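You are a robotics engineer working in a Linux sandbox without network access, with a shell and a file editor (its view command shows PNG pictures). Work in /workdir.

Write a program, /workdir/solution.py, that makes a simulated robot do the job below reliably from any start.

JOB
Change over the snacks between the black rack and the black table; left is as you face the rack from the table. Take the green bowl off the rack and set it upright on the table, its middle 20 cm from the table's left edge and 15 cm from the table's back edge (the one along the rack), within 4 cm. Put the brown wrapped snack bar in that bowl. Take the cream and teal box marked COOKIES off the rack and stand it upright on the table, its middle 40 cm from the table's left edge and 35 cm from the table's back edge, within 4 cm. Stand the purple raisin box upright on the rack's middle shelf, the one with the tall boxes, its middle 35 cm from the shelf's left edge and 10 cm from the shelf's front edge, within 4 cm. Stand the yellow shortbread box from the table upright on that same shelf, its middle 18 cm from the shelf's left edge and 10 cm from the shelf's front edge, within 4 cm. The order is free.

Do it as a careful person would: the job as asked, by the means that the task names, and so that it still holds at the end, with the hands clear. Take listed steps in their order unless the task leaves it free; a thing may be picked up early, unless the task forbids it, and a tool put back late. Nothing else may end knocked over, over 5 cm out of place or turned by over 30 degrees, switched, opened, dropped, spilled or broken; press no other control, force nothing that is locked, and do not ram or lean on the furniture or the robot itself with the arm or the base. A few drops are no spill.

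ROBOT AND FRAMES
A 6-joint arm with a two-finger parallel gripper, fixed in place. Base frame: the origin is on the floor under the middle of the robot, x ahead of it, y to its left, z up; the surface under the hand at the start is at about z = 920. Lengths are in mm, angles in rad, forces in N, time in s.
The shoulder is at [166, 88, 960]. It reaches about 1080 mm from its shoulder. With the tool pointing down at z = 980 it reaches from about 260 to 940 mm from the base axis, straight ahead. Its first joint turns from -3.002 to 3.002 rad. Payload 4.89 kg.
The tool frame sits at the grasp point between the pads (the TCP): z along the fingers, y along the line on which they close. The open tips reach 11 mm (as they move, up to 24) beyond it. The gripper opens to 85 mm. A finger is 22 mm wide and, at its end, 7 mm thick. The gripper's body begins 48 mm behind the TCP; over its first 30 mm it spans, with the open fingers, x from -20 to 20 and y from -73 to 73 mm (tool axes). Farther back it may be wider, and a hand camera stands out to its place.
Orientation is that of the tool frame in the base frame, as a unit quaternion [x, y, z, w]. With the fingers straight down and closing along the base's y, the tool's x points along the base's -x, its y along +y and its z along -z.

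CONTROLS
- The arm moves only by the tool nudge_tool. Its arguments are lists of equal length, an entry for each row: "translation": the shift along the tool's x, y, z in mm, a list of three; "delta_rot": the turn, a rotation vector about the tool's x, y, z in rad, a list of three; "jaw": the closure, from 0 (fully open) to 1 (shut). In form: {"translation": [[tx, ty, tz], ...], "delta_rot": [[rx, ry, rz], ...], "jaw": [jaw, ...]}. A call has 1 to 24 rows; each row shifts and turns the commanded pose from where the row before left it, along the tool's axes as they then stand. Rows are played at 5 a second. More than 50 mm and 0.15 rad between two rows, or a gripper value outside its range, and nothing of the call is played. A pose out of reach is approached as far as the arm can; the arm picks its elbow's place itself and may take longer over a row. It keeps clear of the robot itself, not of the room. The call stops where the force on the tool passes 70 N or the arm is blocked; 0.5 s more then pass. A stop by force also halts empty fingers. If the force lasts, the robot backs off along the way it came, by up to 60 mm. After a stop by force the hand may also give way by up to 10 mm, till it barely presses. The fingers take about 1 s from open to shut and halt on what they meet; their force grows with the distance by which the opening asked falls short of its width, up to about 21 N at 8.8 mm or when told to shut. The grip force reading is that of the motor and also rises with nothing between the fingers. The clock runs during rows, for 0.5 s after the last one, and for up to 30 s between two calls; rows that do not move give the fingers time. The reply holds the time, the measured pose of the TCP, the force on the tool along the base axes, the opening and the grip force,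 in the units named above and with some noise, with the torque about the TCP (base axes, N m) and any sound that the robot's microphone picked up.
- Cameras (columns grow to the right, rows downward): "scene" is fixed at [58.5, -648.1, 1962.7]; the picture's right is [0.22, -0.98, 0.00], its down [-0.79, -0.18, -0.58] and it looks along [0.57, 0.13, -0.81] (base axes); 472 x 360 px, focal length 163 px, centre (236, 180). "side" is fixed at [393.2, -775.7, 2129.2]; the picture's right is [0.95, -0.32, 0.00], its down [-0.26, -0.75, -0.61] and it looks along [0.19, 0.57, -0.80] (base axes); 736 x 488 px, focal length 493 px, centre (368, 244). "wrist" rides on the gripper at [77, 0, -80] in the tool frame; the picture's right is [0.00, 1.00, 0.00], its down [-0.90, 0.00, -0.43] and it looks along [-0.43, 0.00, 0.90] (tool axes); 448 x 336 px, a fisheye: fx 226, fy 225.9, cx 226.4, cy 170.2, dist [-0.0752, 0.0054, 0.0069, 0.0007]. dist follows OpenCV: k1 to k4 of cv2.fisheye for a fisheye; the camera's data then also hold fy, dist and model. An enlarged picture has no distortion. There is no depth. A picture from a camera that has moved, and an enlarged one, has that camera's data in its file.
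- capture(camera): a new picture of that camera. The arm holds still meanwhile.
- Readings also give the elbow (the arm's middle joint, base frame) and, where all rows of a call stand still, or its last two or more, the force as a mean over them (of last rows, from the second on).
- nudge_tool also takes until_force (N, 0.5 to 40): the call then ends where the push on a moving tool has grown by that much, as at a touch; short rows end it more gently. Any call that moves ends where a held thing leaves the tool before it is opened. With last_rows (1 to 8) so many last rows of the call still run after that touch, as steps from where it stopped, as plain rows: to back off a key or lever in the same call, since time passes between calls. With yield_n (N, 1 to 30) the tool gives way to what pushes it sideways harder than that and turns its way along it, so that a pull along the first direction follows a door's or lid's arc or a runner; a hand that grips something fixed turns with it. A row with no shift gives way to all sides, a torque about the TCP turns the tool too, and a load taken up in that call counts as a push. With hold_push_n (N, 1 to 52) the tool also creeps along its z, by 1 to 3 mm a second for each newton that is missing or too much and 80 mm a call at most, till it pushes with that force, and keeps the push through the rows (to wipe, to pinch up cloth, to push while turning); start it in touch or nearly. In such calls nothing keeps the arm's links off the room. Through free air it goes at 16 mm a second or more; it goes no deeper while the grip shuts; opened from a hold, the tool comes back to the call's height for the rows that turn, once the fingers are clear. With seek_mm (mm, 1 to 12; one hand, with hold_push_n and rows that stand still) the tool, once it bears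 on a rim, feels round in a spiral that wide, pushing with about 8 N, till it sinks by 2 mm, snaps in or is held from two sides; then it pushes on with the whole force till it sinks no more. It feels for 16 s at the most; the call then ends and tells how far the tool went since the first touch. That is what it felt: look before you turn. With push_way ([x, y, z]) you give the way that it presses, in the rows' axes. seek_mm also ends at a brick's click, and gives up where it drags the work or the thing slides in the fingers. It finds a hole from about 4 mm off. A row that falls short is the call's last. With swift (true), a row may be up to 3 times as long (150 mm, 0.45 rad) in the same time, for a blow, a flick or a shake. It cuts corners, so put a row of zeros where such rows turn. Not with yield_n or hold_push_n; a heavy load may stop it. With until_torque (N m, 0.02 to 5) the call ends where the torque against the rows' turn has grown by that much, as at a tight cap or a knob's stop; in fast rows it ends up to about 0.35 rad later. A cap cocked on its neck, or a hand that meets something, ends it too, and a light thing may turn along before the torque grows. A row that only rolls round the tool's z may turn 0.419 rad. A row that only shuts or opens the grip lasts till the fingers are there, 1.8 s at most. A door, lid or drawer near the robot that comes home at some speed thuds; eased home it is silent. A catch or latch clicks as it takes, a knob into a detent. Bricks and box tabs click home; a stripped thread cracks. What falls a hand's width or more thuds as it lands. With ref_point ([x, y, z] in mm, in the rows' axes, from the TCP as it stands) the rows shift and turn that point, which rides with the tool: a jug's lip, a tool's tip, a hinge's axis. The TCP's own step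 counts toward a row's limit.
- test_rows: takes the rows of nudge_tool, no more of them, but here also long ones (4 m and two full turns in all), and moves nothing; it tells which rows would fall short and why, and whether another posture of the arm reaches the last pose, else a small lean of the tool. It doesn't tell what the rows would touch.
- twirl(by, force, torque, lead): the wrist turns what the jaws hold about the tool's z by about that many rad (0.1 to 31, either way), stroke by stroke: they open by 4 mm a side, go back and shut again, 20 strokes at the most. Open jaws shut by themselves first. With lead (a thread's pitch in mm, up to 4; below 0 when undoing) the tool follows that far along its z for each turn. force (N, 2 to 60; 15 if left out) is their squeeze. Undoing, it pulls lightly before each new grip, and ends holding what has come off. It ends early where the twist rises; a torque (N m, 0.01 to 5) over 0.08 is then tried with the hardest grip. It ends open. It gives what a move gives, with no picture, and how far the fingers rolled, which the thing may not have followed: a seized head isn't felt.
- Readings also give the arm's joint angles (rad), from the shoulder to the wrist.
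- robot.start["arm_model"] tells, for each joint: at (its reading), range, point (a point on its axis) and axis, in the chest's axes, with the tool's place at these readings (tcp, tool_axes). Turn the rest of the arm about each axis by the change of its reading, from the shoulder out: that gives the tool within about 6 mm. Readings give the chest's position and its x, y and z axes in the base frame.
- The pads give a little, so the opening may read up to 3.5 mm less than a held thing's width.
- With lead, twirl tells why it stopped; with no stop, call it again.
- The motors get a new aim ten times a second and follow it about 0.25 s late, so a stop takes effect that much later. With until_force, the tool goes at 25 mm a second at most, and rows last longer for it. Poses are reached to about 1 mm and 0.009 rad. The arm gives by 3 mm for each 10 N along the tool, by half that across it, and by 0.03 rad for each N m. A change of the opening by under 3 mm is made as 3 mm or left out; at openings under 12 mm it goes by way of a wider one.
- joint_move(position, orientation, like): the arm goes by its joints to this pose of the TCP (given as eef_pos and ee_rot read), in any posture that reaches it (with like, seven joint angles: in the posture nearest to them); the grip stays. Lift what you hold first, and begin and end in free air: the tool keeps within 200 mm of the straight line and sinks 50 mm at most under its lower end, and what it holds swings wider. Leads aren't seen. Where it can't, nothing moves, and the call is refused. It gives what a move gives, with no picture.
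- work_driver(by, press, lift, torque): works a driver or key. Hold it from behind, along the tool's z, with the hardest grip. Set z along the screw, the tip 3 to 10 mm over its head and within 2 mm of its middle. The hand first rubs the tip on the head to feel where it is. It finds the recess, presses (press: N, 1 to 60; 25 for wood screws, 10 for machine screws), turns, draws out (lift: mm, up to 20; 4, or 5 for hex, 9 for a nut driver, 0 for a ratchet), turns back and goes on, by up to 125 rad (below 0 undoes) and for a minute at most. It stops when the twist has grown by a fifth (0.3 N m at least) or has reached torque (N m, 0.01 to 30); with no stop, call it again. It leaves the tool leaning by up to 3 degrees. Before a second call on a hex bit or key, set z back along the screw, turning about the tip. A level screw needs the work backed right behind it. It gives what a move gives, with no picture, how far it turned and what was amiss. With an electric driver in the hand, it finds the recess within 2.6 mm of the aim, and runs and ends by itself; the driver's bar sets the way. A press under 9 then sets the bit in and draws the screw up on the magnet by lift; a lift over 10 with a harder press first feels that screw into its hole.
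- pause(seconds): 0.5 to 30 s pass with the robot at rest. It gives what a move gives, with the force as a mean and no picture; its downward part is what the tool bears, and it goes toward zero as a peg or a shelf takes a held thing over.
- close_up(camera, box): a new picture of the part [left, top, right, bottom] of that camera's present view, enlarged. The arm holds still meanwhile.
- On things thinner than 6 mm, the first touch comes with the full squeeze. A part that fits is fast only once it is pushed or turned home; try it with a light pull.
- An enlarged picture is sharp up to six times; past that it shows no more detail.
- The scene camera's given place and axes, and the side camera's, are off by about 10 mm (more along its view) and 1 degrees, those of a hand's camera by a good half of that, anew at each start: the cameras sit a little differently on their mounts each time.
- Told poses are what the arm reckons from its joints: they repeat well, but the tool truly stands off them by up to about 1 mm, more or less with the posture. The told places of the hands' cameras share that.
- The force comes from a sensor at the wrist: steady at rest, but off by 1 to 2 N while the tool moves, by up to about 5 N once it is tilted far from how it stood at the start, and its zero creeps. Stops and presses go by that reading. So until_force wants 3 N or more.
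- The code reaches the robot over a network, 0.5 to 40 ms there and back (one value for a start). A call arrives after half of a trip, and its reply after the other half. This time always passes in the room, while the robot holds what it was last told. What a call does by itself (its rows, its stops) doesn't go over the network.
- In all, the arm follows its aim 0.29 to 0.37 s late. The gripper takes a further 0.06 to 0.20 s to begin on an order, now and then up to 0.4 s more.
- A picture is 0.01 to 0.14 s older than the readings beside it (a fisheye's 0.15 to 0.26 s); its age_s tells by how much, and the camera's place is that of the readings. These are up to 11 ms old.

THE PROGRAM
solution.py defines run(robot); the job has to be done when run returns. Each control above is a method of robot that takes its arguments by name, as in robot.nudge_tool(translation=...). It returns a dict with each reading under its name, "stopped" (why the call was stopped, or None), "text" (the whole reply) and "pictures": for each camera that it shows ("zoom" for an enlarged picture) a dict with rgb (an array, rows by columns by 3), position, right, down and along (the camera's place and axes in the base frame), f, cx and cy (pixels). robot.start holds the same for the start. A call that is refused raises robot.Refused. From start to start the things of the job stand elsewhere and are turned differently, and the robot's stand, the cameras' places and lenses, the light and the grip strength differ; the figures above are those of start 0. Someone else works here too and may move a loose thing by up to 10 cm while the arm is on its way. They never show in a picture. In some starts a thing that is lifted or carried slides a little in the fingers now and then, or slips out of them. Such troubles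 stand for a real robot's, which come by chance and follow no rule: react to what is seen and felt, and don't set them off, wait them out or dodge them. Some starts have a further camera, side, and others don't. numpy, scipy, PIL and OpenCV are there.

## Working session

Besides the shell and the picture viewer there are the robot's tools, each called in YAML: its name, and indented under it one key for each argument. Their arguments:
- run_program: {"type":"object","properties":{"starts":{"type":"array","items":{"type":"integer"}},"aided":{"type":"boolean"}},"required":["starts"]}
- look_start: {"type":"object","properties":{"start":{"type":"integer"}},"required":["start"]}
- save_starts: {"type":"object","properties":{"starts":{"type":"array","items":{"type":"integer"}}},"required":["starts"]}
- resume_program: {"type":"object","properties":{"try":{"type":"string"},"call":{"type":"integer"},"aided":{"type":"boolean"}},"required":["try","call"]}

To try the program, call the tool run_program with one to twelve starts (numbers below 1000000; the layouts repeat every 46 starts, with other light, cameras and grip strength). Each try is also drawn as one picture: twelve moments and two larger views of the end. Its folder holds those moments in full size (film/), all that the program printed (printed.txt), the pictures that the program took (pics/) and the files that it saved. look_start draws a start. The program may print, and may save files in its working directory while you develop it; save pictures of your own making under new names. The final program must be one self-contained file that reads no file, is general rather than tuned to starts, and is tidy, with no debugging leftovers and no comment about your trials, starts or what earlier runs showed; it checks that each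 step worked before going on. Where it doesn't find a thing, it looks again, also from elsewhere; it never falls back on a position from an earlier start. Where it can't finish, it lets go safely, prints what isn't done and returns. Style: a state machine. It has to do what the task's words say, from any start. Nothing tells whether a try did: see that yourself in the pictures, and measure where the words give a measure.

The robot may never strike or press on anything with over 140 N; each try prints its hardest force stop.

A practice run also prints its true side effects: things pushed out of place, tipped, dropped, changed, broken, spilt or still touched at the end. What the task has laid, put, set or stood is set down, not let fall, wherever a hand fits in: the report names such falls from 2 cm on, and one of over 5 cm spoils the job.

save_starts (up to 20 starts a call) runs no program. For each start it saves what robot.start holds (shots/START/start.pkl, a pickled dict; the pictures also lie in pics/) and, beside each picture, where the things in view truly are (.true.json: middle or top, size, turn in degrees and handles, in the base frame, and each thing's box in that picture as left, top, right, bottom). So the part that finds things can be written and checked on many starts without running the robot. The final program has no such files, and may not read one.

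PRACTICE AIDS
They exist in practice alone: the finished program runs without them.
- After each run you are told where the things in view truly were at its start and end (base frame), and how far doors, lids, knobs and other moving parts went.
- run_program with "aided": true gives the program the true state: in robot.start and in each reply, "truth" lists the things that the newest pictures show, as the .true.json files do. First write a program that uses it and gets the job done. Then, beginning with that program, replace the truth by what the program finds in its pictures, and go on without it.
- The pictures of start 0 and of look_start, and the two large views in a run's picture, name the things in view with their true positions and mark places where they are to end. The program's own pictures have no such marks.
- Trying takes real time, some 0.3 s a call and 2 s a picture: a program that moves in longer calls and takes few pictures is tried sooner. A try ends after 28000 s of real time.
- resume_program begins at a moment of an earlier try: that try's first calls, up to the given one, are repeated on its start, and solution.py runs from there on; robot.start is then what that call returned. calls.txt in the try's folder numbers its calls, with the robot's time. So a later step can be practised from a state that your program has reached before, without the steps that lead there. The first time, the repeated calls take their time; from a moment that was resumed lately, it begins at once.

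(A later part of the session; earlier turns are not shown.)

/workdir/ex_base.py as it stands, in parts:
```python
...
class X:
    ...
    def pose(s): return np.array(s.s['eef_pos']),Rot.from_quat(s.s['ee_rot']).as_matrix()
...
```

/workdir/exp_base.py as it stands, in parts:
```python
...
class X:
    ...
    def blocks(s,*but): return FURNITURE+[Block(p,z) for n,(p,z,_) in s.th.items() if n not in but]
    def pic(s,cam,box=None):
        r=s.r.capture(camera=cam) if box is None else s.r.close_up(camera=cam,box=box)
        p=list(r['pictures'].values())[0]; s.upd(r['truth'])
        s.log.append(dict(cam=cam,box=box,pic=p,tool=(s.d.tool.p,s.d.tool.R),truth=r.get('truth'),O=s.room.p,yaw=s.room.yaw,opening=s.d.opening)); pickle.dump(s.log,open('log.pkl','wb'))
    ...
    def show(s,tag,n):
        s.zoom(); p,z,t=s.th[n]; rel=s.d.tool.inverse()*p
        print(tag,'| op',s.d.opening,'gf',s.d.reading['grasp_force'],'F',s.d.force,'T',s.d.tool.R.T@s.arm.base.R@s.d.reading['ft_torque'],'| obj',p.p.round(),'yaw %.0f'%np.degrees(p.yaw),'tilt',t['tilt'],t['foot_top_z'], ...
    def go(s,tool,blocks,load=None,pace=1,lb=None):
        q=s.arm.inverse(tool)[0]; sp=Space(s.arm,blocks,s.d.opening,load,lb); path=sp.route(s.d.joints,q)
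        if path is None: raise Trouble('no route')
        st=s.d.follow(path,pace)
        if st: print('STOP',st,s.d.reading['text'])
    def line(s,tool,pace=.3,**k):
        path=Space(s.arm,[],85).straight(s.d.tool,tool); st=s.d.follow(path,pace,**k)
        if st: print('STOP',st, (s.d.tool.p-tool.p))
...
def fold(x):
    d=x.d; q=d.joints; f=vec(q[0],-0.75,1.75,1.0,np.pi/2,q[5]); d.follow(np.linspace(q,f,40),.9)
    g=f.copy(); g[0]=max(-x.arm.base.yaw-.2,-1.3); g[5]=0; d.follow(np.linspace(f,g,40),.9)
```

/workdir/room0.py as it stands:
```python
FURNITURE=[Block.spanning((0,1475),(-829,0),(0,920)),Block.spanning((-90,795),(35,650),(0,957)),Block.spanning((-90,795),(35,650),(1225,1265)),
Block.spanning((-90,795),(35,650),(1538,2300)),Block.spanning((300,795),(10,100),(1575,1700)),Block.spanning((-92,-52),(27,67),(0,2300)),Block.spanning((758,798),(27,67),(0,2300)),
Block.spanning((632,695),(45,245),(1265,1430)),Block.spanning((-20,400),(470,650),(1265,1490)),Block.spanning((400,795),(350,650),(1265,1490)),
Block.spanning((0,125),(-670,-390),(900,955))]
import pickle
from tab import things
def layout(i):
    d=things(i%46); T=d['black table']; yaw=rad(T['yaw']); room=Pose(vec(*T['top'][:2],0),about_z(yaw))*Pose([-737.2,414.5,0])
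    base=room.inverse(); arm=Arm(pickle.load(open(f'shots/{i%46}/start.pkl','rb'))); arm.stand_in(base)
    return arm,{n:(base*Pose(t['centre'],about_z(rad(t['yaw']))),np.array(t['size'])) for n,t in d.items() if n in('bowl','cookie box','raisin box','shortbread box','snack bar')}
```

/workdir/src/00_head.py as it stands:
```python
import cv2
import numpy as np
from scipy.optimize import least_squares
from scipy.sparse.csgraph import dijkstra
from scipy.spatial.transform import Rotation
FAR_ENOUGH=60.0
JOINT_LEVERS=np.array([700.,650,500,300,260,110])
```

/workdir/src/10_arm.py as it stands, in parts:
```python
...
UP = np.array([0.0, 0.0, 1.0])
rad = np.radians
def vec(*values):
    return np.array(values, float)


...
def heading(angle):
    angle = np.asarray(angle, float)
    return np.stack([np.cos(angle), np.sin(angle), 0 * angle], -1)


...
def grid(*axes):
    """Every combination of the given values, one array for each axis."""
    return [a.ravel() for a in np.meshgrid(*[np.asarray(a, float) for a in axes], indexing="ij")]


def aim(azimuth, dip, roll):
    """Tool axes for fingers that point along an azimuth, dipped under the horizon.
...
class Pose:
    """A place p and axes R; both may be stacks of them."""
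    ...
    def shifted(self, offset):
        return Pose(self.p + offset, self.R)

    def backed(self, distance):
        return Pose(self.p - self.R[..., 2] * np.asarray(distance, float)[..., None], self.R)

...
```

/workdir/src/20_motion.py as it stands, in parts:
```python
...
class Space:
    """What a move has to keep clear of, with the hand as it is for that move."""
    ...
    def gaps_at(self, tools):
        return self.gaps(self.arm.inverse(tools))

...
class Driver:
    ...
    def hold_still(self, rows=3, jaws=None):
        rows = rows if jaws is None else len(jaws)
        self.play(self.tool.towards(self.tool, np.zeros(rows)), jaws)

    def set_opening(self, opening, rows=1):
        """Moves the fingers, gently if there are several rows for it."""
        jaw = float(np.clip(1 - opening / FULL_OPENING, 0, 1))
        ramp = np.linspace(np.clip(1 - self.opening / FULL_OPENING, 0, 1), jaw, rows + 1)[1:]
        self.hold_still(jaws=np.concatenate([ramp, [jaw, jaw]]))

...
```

run_program:
  starts: [4,17,43,21]
  aided: true

```text
start 4: the program crashed; ended at 7 s after 2 calls; force stops 0; side effects: none; picture: runs/008_start4/film.png
truly, at the start (base frame, mm): bowl middle [643.0, -546.0, 1290.0], turned 139.0 degrees; black table top [-14.0, -1017.0, 920.0], turned -90.0 degrees; cookie box middle [576.0, -779.0, 1327.0], turned 38.0 degrees; raisin box middle [53.0, -528.0, 987.0], turned -22.0 degrees; rack's box shelf top [749.0, -633.0, 1265.0], turned -90.0 degrees; shortbread box middle [127.0, -827.0, 957.0], turned 15.0 degrees; snack bar middle [377.0, -762.0, 931.0], turned -78.0 degrees
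truly, at the end (base frame, mm): bowl middle [643.0, -546.0, 1290.0], turned 139.0 degrees; black table top [-14.0, -1017.0, 920.0], turned -90.0 degrees; cookie box middle [576.0, -779.0, 1327.0], turned 38.0 degrees; raisin box middle [53.0, -528.0, 987.0], turned -22.0 degrees; rack's box shelf top [749.0, -633.0, 1265.0], turned -90.0 degrees; shortbread box middle [127.0, -827.0, 957.0], turned 15.0 degrees; snack bar middle [377.0, -762.0, 931.0], turned -78.0 degrees
dl,dip [-50.   12.5] 8.673265312114946 12.954203370647138
Traceback (most recent call last):
  File "solution.py", line 472, in run
    x.go(pre[k],x.blocks()); x.show('pre',N); x.pic('wrist')
    ~~~~^^^^^^^^^^^^^^^^^^^
  File "solution.py", line 449, in go
    if path is None: raise Trouble('no route')
                     ^^^^^^^^^^^^^^^^^^^^^^^^^
<run_path>.Trouble: no route

start 17: the program crashed; ended at 26 s after 15 calls; force stops 0; side effects: cookie box broken; cookie box is still touched; picture: runs/008_start17/film.png
truly, at the start (base frame, mm): bowl middle [906.0, 44.0, 1290.0], turned 94.0 degrees; black table top [815.0, -694.0, 920.0], turned -45.0 degrees; cookie box middle [1037.0, -113.0, 1327.0], turned -116.0 degrees; raisin box middle [495.0, -307.0, 987.0], turned 98.0 degrees; rack's box shelf top [1083.0, 118.0, 1265.0], turned -45.0 degrees; shortbread box middle [792.0, -438.0, 957.0], turned 45.0 degrees; snack bar middle [748.0, -240.0, 931.0], turned -90.0 degrees
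truly, at the end (base frame, mm): bowl middle [906.0, 44.0, 1290.0], turned 94.0 degrees; black table top [815.0, -694.0, 920.0], turned -45.0 degrees; cookie box middle [1082.0, -131.0, 1327.0], turned -159.0 degrees; raisin box middle [495.0, -307.0, 987.0], turned 98.0 degrees; rack's box shelf top [1083.0, 118.0, 1265.0], turned -45.0 degrees; shortbread box middle [792.0, -438.0, 957.0], turned 45.0 degrees; snack bar middle [748.0, -240.0, 931.0], turned -90.0 degrees; kettle corn box middle [1152.0, -255.0, 1345.0], turned 41.0 degrees; bowl middle [1018.0, -197.0, 1602.0], turned -45.0 degrees; mug middle [896.0, -90.0, 1614.0], turned -98.0 degrees; mug middle [1131.0, -325.0, 1613.0], turned -97.0 degrees; pastry box middle [1315.0, 91.0, 1360.0], turned 45.0 degrees; tomato cracker box middle [1242.0, 160.0, 1361.0], turned 45.0 degrees
dl,dip [-42.5  15. ] 23.74326057035062 24.898592959933147
pre | op 85.3 gf 0.0 F [-2.62 -2.62 -2.7 ] T [ 0.29 -0.54 -0.  ] | obj [ 483.  153. 1327.] yaw -71 tilt 0 [1265.0, 1389.0] rel [ 1. 32. 97.]
at | op 85.3 gf 0.1 F [-2.9  -2.05 -2.6 ] T [ 0.37 -0.52 -0.  ] | obj [ 483.  153. 1327.] yaw -71 tilt 0 [1265.0, 1389.0] rel [14. 32. 38.]
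60 | op 60.1 gf 0.1 F [-3.11 -2.69 -3.  ] T [ 0.36 -0.58  0.01] | obj [ 496.  166. 1327.] yaw -83 tilt 0 [1265.0, 1389.0] rel [ 9. 26. 54.]
45 | op 49.9 gf 2.3 F [-3.25 -3.11 -2.1 ] T [ 0.25 -0.62  0.03] | obj [ 505.  172. 1327.] yaw -92 tilt 0 [1265.0, 1389.0] rel [ 8. 20. 63.]
closed | op 27.3 gf 37.9 F [-2.9  -2.47 -2.7 ] T [ 0.4  -0.57 -0.01] | obj [ 528.  172. 1327.] yaw -114 tilt 0 [1265.0, 1389.0] rel [ 5. -1. 72.]
Traceback (most recent call last):
  File "solution.py", line 477, in run
    x.line(d.tool.shifted(10*UP)); d.hold_still(); x.show('lifted',N)
    ~~~~~~^^^^^^^^^^^^^^^^^^^^^^^
  File "solution.py", line 453, in line
    path=Space(s.arm,[],85).straight(s.d.tool,tool); st=s.d.follow(path,pace,**k)
                                                        ~~~~~~~~~~^^^^^^^^^^^^^^^
  File "solution.py", line 403, in follow
    tools = self.arm.forward(path)
  File "solution.py", line 182, in forward
    tool = self.links(q)[-1]
           ~~~~~~~~~~^^^
  File "solution.py", line 167, in links
    out, left = heading(q[:, 0] + self.base.yaw), heading(q[:, 0] + self.base.yaw + np.pi / 2)
                        ~~~~~~~~^~~~~~~~~~~~~~~
TypeError: unsupported operand type(s) for +: 'NoneType' and 'float'

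start 43: the program crashed; ended at 29 s after 15 calls; force stops 0; side effects: cookie box is still touched; picture: runs/008_start43/film.png
truly, at the start (base frame, mm): bowl middle [861.0, 55.0, 1290.0], turned -38.0 degrees; black table top [709.0, -729.0, 920.0], turned -45.0 degrees; cookie box middle [932.0, -119.0, 1327.0], turned -94.0 degrees; raisin box middle [441.0, -327.0, 987.0], turned 83.0 degrees; rack's box shelf top [977.0, 82.0, 1265.0], turned -45.0 degrees; shortbread box middle [686.0, -474.0, 957.0], turned 45.0 degrees; snack bar middle [718.0, -334.0, 931.0], turned 131.0 degrees
truly, at the end (base frame, mm): bowl middle [861.0, 55.0, 1290.0], turned -38.0 degrees; black table top [709.0, -729.0, 920.0], turned -45.0 degrees; cookie box middle [975.0, -118.0, 1327.0], turned -132.0 degrees; raisin box middle [441.0, -327.0, 987.0], turned 83.0 degrees; rack's box shelf top [977.0, 82.0, 1265.0], turned -45.0 degrees; shortbread box middle [686.0, -474.0, 957.0], turned 45.0 degrees; snack bar middle [718.0, -334.0, 931.0], turned 131.0 degrees; kettle corn box middle [1046.0, -291.0, 1345.0], turned 41.0 degrees; bowl middle [911.0, -233.0, 1602.0], turned -45.0 degrees; mug middle [790.0, -126.0, 1614.0], turned -98.0 degrees; mug middle [1025.0, -361.0, 1613.0], turned -97.0 degrees; pastry box middle [1209.0, 55.0, 1360.0], turned 44.0 degrees; tomato cracker box middle [1136.0, 124.0, 1361.0], turned 45.0 degrees; ginger biscuit box middle [1093.0, 232.0, 1325.0], turned 50.0 degrees; oat cereal box middle [1318.0, 40.0, 1364.0], turned 45.0 degrees
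dl,dip [-37.5  17.5] 17.575168138706232 28.0
pre | op 85.3 gf 0.0 F [ 2.69  2.12 -5.2 ] T [-0.36 -0.61 -0.01] | obj [ 464.  175. 1327.] yaw -49 tilt 0 [1265.0, 1389.0] rel [-7. 30. 98.]
at | op 85.3 gf 0.1 F [ 2.9   2.33 -5.3 ] T [-0.39 -0.61 -0.01] | obj [ 464.  175. 1327.] yaw -49 tilt 0 [1265.0, 1389.0] rel [12. 30. 42.]
60 | op 60.3 gf 0.0 F [ 2.76  2.33 -5.1 ] T [-0.38 -0.59  0.01] | obj [ 468.  185. 1327.] yaw -57 tilt 0 [1265.0, 1389.0] rel [ 9. 24. 52.]
45 | op 44.5 gf 2.8 F [ 2.62  2.47 -3.9 ] T [-0.39 -0.61 -0.02] | obj [ 478.  201. 1327.] yaw -73 tilt 0 [1265.0, 1389.0] rel [ 4. 13. 67.]
closed | op 29.9 gf 39.1 F [ 2.26  1.98 -4.9 ] T [-0.44 -0.5   0.03] | obj [ 493.  206. 1327.] yaw -87 tilt 0 [1265.0, 1389.0] rel [ 3. -2. 70.]
Traceback (most recent call last):
  File "solution.py", line 477, in run
    x.line(d.tool.shifted(10*UP)); d.hold_still(); x.show('lifted',N)
    ~~~~~~^^^^^^^^^^^^^^^^^^^^^^^
  File "solution.py", line 453, in line
    path=Space(s.arm,[],85).straight(s.d.tool,tool); st=s.d.follow(path,pace,**k)
                                                        ~~~~~~~~~~^^^^^^^^^^^^^^^
  File "solution.py", line 403, in follow
    tools = self.arm.forward(path)
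  File "solution.py", line 182, in forward
    tool = self.links(q)[-1]
           ~~~~~~~~~~^^^
  File "solution.py", line 167, in links
    out, left = heading(q[:, 0] + self.base.yaw), heading(q[:, 0] + self.base.yaw + np.pi / 2)
                        ~~~~~~~~^~~~~~~~~~~~~~~
TypeError: unsupported operand type(s) for +: 'NoneType' and 'float'

start 21: the program crashed; ended at 23 s after 14 calls; force stops 0; side effects: cookie box is still touched; picture: runs/008_start21/film.png
truly, at the start (base frame, mm): bowl middle [774.0, -10.0, 1290.0], turned -137.0 degrees; black table top [745.0, -764.0, 920.0], turned -45.0 degrees; cookie box middle [960.0, -184.0, 1327.0], turned 71.0 degrees; raisin box middle [392.0, -368.0, 987.0], turned -14.0 degrees; rack's box shelf top [1012.0, 47.0, 1265.0], turned -45.0 degrees; shortbread box middle [711.0, -541.0, 957.0], turned 20.0 degrees; snack bar middle [678.0, -286.0, 931.0], turned 103.0 degrees
truly, at the end (base frame, mm): bowl middle [774.0, -10.0, 1290.0], turned -137.0 degrees; black table top [745.0, -764.0, 920.0], turned -45.0 degrees; cookie box middle [993.0, -193.0, 1327.0], turned 39.0 degrees; raisin box middle [392.0, -368.0, 987.0], turned -14.0 degrees; rack's box shelf top [1012.0, 47.0, 1265.0], turned -45.0 degrees; shortbread box middle [711.0, -541.0, 957.0], turned 20.0 degrees; snack bar middle [678.0, -286.0, 931.0], turned 103.0 degrees; kettle corn box middle [1081.0, -326.0, 1345.0], turned 41.0 degrees; bowl middle [947.0, -268.0, 1602.0], turned -45.0 degrees; mug middle [825.0, -161.0, 1614.0], turned -98.0 degrees; mug middle [1060.0, -396.0, 1613.0], turned -97.0 degrees; pastry box middle [1245.0, 20.0, 1360.0], turned 45.0 degrees; tomato cracker box middle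 [1171.0, 90.0, 1361.0], turned 45.0 degrees
dl,dip [-32.5  17.5] 40.86200639372115 28.0
pre | op 85.2 gf 0.1 F [ 1.48  3.61 -3.2 ] T [-0.12 -0.31  0.01] | obj [ 479.  148. 1327.] yaw 116 tilt 0 [1265.0, 1389.0] rel [-12.  30. 103.]
at | op 85.2 gf 0.0 F [ 1.41  3.68 -3.1 ] T [-0.11 -0.28  0.02] | obj [ 479.  148. 1327.] yaw 116 tilt 0 [1265.0, 1389.0] rel [ 9. 28. 47.]
60 | op 60.8 gf 1.0 F [ 1.48  2.9  -3.  ] T [-0.15 -0.27  0.01] | obj [ 483.  151. 1327.] yaw 112 tilt 0 [1265.0, 1389.0] rel [ 8. 25. 51.]
45 | op 44.0 gf 2.3 F [ 2.19  4.88 -1.9 ] T [-0.22 -0.29 -0.03] | obj [ 498.  162. 1327.] yaw 95 tilt 0 [1265.0, 1389.0] rel [ 5. 10. 63.]
closed | op 32.8 gf 18.8 F [ 2.05  3.61 -3.1 ] T [-0.16 -0.31  0.04] | obj [ 509.  165. 1327.] yaw 84 tilt 0 [1265.0, 1389.0] rel [ 4.  1. 66.]
Traceback (most recent call last):
  File "solution.py", line 477, in run
    x.line(d.tool.shifted(10*UP)); d.hold_still(); x.show('lifted',N)
    ~~~~~~^^^^^^^^^^^^^^^^^^^^^^^
  File "solution.py", line 453, in line
    path=Space(s.arm,[],85).straight(s.d.tool,tool); st=s.d.follow(path,pace,**k)
                                                        ~~~~~~~~~~^^^^^^^^^^^^^^^
  File "solution.py", line 403, in follow
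    tools = self.arm.forward(path)
  File "solution.py", line 182, in forward
    tool = self.links(q)[-1]
           ~~~~~~~~~~^^^
  File "solution.py", line 167, in links
    out, left = heading(q[:, 0] + self.base.yaw), heading(q[:, 0] + self.base.yaw + np.pi / 2)
                        ~~~~~~~~^~~~~~~~~~~~~~~
TypeError: unsupported operand type(s) for +: 'NoneType' and 'float'
```

```bash
cd /workdir
cat > e3.py <<'E'
def run(robot):
    x=X(robot); d=x.d; arm=x.arm
    d.set_opening(0); d.hold_still(); print('empty',d.opening,d.reading['grasp_force']); d.set_opening(85); fold(x)
    for N in ('raisin box','shortbread box','snack bar'):
        x.pic('side'); pose,size,_=x.th[N]
        if N=='snack bar': end,dip,roll=grid([0,np.pi],[np.pi/2],[0]); ins,dep=62,-0
        else: end,dip,roll=grid([0,np.pi],[rad(40)],[0,np.pi]); ins,dep=25,20
        az=pose.yaw+end; p=pose.p-heading(az)*(size[0]/2-ins)+UP*(size[2]/2-dep)
        if N=='snack bar': p[:,2]=920+27
        tool=Pose(p,aim(az,dip,roll)); pre=tool.backed(60+0*az); sp=Space(arm,x.blocks(N),85)
        g=np.minimum(sp.gaps_at(tool),sp.gaps_at(pre)); k=np.argmax(g)
        if g[k]<3: print('skip',N,g); continue
        x.go(pre[k],x.blocks()); x.line(tool[k],until_force=6); d.hold_still(); F0=d.force; s=''
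        for o in size[1]+vec(3,-0.2,-3.4,-6.6):
            d.set_opening(o); s+=f' {o:.1f}:{d.opening},{d.reading["grasp_force"]}'
        print(N,s); x.show('closed',N)
        x.line(d.tool.shifted(40*UP)); d.hold_still(5); print('weight',d.force-F0); x.show('lifted',N)
        x.line(d.tool.shifted(-39*UP)); d.set_opening(85,3); x.line(pre[k])
E
cat src/00_head.py src/10_arm.py src/20_motion.py exp_base.py e3.py > solution.py
```

```text
(no output)
```

run_program:
  starts: [17,21,43,5]
  aided: true

```text
start 17: the program ran to its end; ended at 97 s after 52 calls; force stops 0; side effects: none; picture: runs/009_start17/film.png
truly, at the start (base frame, mm): bowl middle [906.0, 44.0, 1290.0], turned 94.0 degrees; black table top [815.0, -694.0, 920.0], turned -45.0 degrees; cookie box middle [1037.0, -113.0, 1327.0], turned -116.0 degrees; raisin box middle [495.0, -307.0, 987.0], turned 98.0 degrees; rack's box shelf top [1083.0, 118.0, 1265.0], turned -45.0 degrees; shortbread box middle [792.0, -438.0, 957.0], turned 45.0 degrees; snack bar middle [748.0, -240.0, 931.0], turned -90.0 degrees
truly, at the end (base frame, mm): bowl middle [906.0, 44.0, 1290.0], turned 94.0 degrees; black table top [815.0, -694.0, 920.0], turned -45.0 degrees; cookie box middle [1037.0, -113.0, 1327.0], turned -116.0 degrees; raisin box middle [495.0, -306.0, 987.0], turned 98.0 degrees; rack's box shelf top [1083.0, 118.0, 1265.0], turned -45.0 degrees; shortbread box middle [793.0, -438.0, 957.0], turned 45.0 degrees; snack bar middle [748.0, -240.0, 931.0], turned -90.0 degrees; camera low-voltage lead middle [314.0, -191.0, 913.0]
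truly, parts that move: left table drawer slides from 0 (shut) to 330 (open) mm: 0 at the start, 0 to 0 on the way, 0 at the end
empty 0.0 33.3
raisin box  39.0:39.3,0.0 35.8:35.9,0.0 32.6:34.3,9.4 29.4:32.5,17.7
closed | op 32.5 gf 17.7 F [ 0.64 -3.46 -1.  ] T [ 0.36 -0.27 -0.07] | obj [ 237. -367.  987.] yaw 143 tilt 0 [920.0, 1055.0] rel [22.  0. 50.]
weight [-0.64  0.49 -3.1 ]
lifted | op 32.5 gf 17.7 F [-0.49 -2.47 -4.4 ] T [ 0.37 -0.16 -0.05] | obj [ 237. -366. 1027.] yaw 143 tilt 0 [959.0, 1095.0] rel [21.  0. 50.]
shortbread box  48.0:48.1,0.0 44.8:45.2,0.0 41.6:42.4,6.0 38.4:40.8,14.4
closed | op 40.8 gf 14.4 F [-1.56 -2.4   1.7 ] T [-0.28  0.33 -0.04] | obj [ 540. -248.  957.] yaw 90 tilt 0 [920.0, 995.0] rel [18. -0. 51.]
weight [-0.42  0.   -2.4 ]
lifted | op 40.8 gf 13.7 F [-1.98 -2.97 -3.5 ] T [-0.35  0.38 -0.02] | obj [ 541. -249.  997.] yaw 90 tilt 0 [959.0, 1034.0] rel [19. -0. 50.]
snack bar  37.0:37.7,0.1 33.8:33.5,0.2 30.6:33.5,10.7 27.4:33.5,26.1
closed | op 33.5 gf 26.1 F [-0.14 -0.42  1.2 ] T [-0.06  0.01 -0.01] | obj [ 369. -141.  931.] yaw -45 tilt 0 [920.0, 941.0] rel [-1.  0. 16.]
weight [-0.    0.14 -1.9 ]
lifted | op 33.5 gf 25.7 F [-0.42 -0.28 -0.8 ] T [-0.06 -0.01  0.01] | obj [ 369. -141.  970.] yaw -45 tilt 0 [960.0, 981.0] rel [-1.  0. 16.]

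start 21: the program ran to its end; ended at 90 s after 51 calls; force stops 0; side effects: none; picture: runs/009_start21/film.png
truly, at the start (base frame, mm): bowl middle [774.0, -10.0, 1290.0], turned -137.0 degrees; black table top [745.0, -764.0, 920.0], turned -45.0 degrees; cookie box middle [960.0, -184.0, 1327.0], turned 71.0 degrees; raisin box middle [392.0, -368.0, 987.0], turned -14.0 degrees; rack's box shelf top [1012.0, 47.0, 1265.0], turned -45.0 degrees; shortbread box middle [711.0, -541.0, 957.0], turned 20.0 degrees; snack bar middle [678.0, -286.0, 931.0], turned 103.0 degrees
truly, at the end (base frame, mm): bowl middle [774.0, -10.0, 1290.0], turned -137.0 degrees; black table top [745.0, -764.0, 920.0], turned -45.0 degrees; cookie box middle [960.0, -184.0, 1327.0], turned 71.0 degrees; raisin box middle [391.0, -368.0, 987.0], turned -14.0 degrees; rack's box shelf top [1012.0, 47.0, 1265.0], turned -45.0 degrees; shortbread box middle [708.0, -617.0, 957.0], turned 22.0 degrees; snack bar middle [679.0, -286.0, 931.0], turned 103.0 degrees; camera low-voltage lead middle [244.0, -262.0, 913.0]
empty 0.0 15.8
raisin box  39.0:40.0,0.1 35.8:36.0,0.0 32.6:34.8,6.1 29.4:34.0,12.1
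closed | op 34.0 gf 12.1 F [-0.07  0.35  1.3 ] T [-0.02  0.13  0.01] | obj [ 208. -384.  987.] yaw 31 tilt 0 [920.0, 1055.0] rel [21.  0. 50.]
weight [-0.35  0.07 -3.  ]
lifted | op 34.0 gf 12.3 F [-0.21  0.35 -1.5 ] T [-0.08  0.16  0.03] | obj [ 208. -384. 1027.] yaw 31 tilt 0 [959.0, 1095.0] rel [21.  0. 49.]
STOP stopped in row 4: the force on the tool changed by as much as was asked; the commanded pose now lies on the row's line, as far along as the tool got [-16.06 -33.6   33.8 ]
shortbread box  48.0:49.5,1.2 44.8:46.5,0.4 41.6:43.2,0.3 38.4:40.0,0.1
closed | op 40.0 gf 0.1 F [-0.    3.11  2.  ] T [-0.06  0.08 -0.01] | obj [ 589. -326.  961.] yaw 62 tilt 18 [918.0, 1004.0] rel [ 3. 50. 78.]
weight [-1.34  0.35 -2.3 ]
lifted | op 38.5 gf 0.1 F [ 1.06  2.62 -2.5 ] T [-0.02  0.04  0.04] | obj [ 601. -332.  957.] yaw 62 tilt 0 [920.0, 995.0] rel [-30.  64. 105.]
snack bar  37.0:37.2,0.0 33.8:34.5,0.0 30.6:33.5,6.9 27.4:33.5,19.0
closed | op 33.5 gf 19.0 F [0.21 0.07 0.5 ] T [ 0.02  0.02 -0.03] | obj [ 352. -124.  931.] yaw 148 tilt 0 [920.0, 941.0] rel [-0.  0. 16.]
weight [ 0.14 -0.14 -1.6 ]
lifted | op 33.5 gf 18.8 F [ 0.14 -0.14 -1.  ] T [0.   0.03 0.  ] | obj [ 352. -124.  971.] yaw 148 tilt 0 [960.0, 982.0] rel [-1.  0. 16.]

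start 43: the program ran to its end; ended at 72 s after 38 calls; force stops 0; side effects: none; picture: runs/009_start43/film.png
truly, at the start (base frame, mm): bowl middle [861.0, 55.0, 1290.0], turned -38.0 degrees; black table top [709.0, -729.0, 920.0], turned -45.0 degrees; cookie box middle [932.0, -119.0, 1327.0], turned -94.0 degrees; raisin box middle [441.0, -327.0, 987.0], turned 83.0 degrees; rack's box shelf top [977.0, 82.0, 1265.0], turned -45.0 degrees; shortbread box middle [686.0, -474.0, 957.0], turned 45.0 degrees; snack bar middle [718.0, -334.0, 931.0], turned 131.0 degrees
truly, at the end (base frame, mm): bowl middle [861.0, 55.0, 1290.0], turned -38.0 degrees; black table top [709.0, -729.0, 920.0], turned -45.0 degrees; cookie box middle [932.0, -119.0, 1327.0], turned -94.0 degrees; raisin box middle [441.0, -326.0, 987.0], turned 83.0 degrees; rack's box shelf top [977.0, 82.0, 1265.0], turned -45.0 degrees; shortbread box middle [627.0, -411.0, 957.0], turned 47.0 degrees; snack bar middle [718.0, -334.0, 931.0], turned 131.0 degrees; can of tuna middle [680.0, -868.0, 939.0], turned -45.0 degrees; left table drawer middle [300.0, -690.0, 781.0], slid to 0.0 (shut 0.0, open 330.0)
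truly, parts that move: left table drawer slides from 0 (shut) to 330 (open) mm: 0 at the start, 0 to 0 on the way, 0 at the end
empty 0.0 34.6
raisin box  39.0:39.5,0.0 35.8:35.9,1.3 32.6:34.3,9.4 29.4:32.8,18.8
closed | op 32.8 gf 18.8 F [ 0.78  0.21 -3.2 ] T [-0.13 -0.34  0.05] | obj [ 263. -320.  987.] yaw 128 tilt 0 [920.0, 1055.0] rel [21.  0. 49.]
weight [-0.    0.42 -3.6 ]
lifted | op 32.8 gf 19.3 F [ 0.99  0.71 -6.8 ] T [-0.18 -0.38  0.03] | obj [ 263. -320. 1028.] yaw 128 tilt 0 [960.0, 1095.0] rel [21.  0. 49.]
shortbread box  48.0:48.4,0.0 44.8:45.2,0.1 41.6:41.1,0.1 38.4:38.5,0.0
closed | op 38.5 gf 0.0 F [ 2.26  0.99 -3.  ] T [0.3  0.23 0.  ] | obj [ 454. -248.  957.] yaw 93 tilt 0 [920.0, 995.0] rel [ 21. -87.  51.]
weight [-0.07  0.21 -1.  ]
lifted | op 38.5 gf 0.0 F [ 2.47  1.48 -3.9 ] T [0.34 0.27 0.01] | obj [ 454. -248.  957.] yaw 93 tilt 0 [920.0, 995.0] rel [-10. -87.  76.]
skip snack bar [-24.88 -24.77]

start 5: the program ran to its end; ended at 62 s after 36 calls; force stops 0; side effects: none; picture: runs/009_start5/film.png
truly, at the start (base frame, mm): bowl middle [940.0, 11.0, 1290.0], turned 103.0 degrees; black table top [815.0, -764.0, 920.0], turned -45.0 degrees; cookie box middle [964.0, -234.0, 1327.0], turned -46.0 degrees; raisin box middle [504.0, -322.0, 987.0], turned -54.0 degrees; rack's box shelf top [1083.0, 47.0, 1265.0], turned -45.0 degrees; shortbread box middle [792.0, -509.0, 957.0], turned 45.0 degrees; snack bar middle [752.0, -341.0, 931.0], turned -81.0 degrees
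truly, at the end (base frame, mm): bowl middle [940.0, 11.0, 1290.0], turned 103.0 degrees; black table top [815.0, -764.0, 920.0], turned -45.0 degrees; cookie box middle [964.0, -234.0, 1327.0], turned -46.0 degrees; raisin box middle [504.0, -322.0, 987.0], turned -54.0 degrees; rack's box shelf top [1083.0, 47.0, 1265.0], turned -45.0 degrees; shortbread box middle [792.0, -509.0, 957.0], turned 45.0 degrees; snack bar middle [753.0, -341.0, 931.0], turned -81.0 degrees
empty 0.0 18.1
raisin box  39.0:39.1,0.1 35.8:36.5,0.2 32.6:34.8,5.4 29.4:33.9,11.4
closed | op 33.9 gf 11.4 F [-1.56  0.14  0.7 ] T [ 0.06 -0.11 -0.07] | obj [ 205. -322.  988.] yaw -9 tilt 0 [920.0, 1055.0] rel [20. -0. 48.]
weight [ 0.64 -0.07 -3.6 ]
lifted | op 33.9 gf 11.4 F [-1.34 -0.21 -3.1 ] T [ 0.01 -0.12 -0.04] | obj [ 205. -322. 1028.] yaw -9 tilt 0 [960.0, 1095.0] rel [20.  0. 48.]
skip shortbread box [-inf -inf -inf -inf]
snack bar  37.0:37.1,0.1 33.8:34.5,0.0 30.6:33.6,6.6 27.4:33.6,12.4
closed | op 33.6 gf 12.4 F [-0.14 -0.28  0.4 ] T [-0.04  0.01  0.01] | obj [ 394. -160.  931.] yaw -37 tilt 0 [920.0, 941.0] rel [-0. -0. 17.]
weight [ 0.28  0.42 -1.4 ]
lifted | op 33.6 gf 13.2 F [ 0.35 -0.07 -1.  ] T [0.03 0.05 0.02] | obj [ 394. -160.  970.] yaw -37 tilt 0 [959.0, 980.0] rel [-1. -0. 17.]
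```

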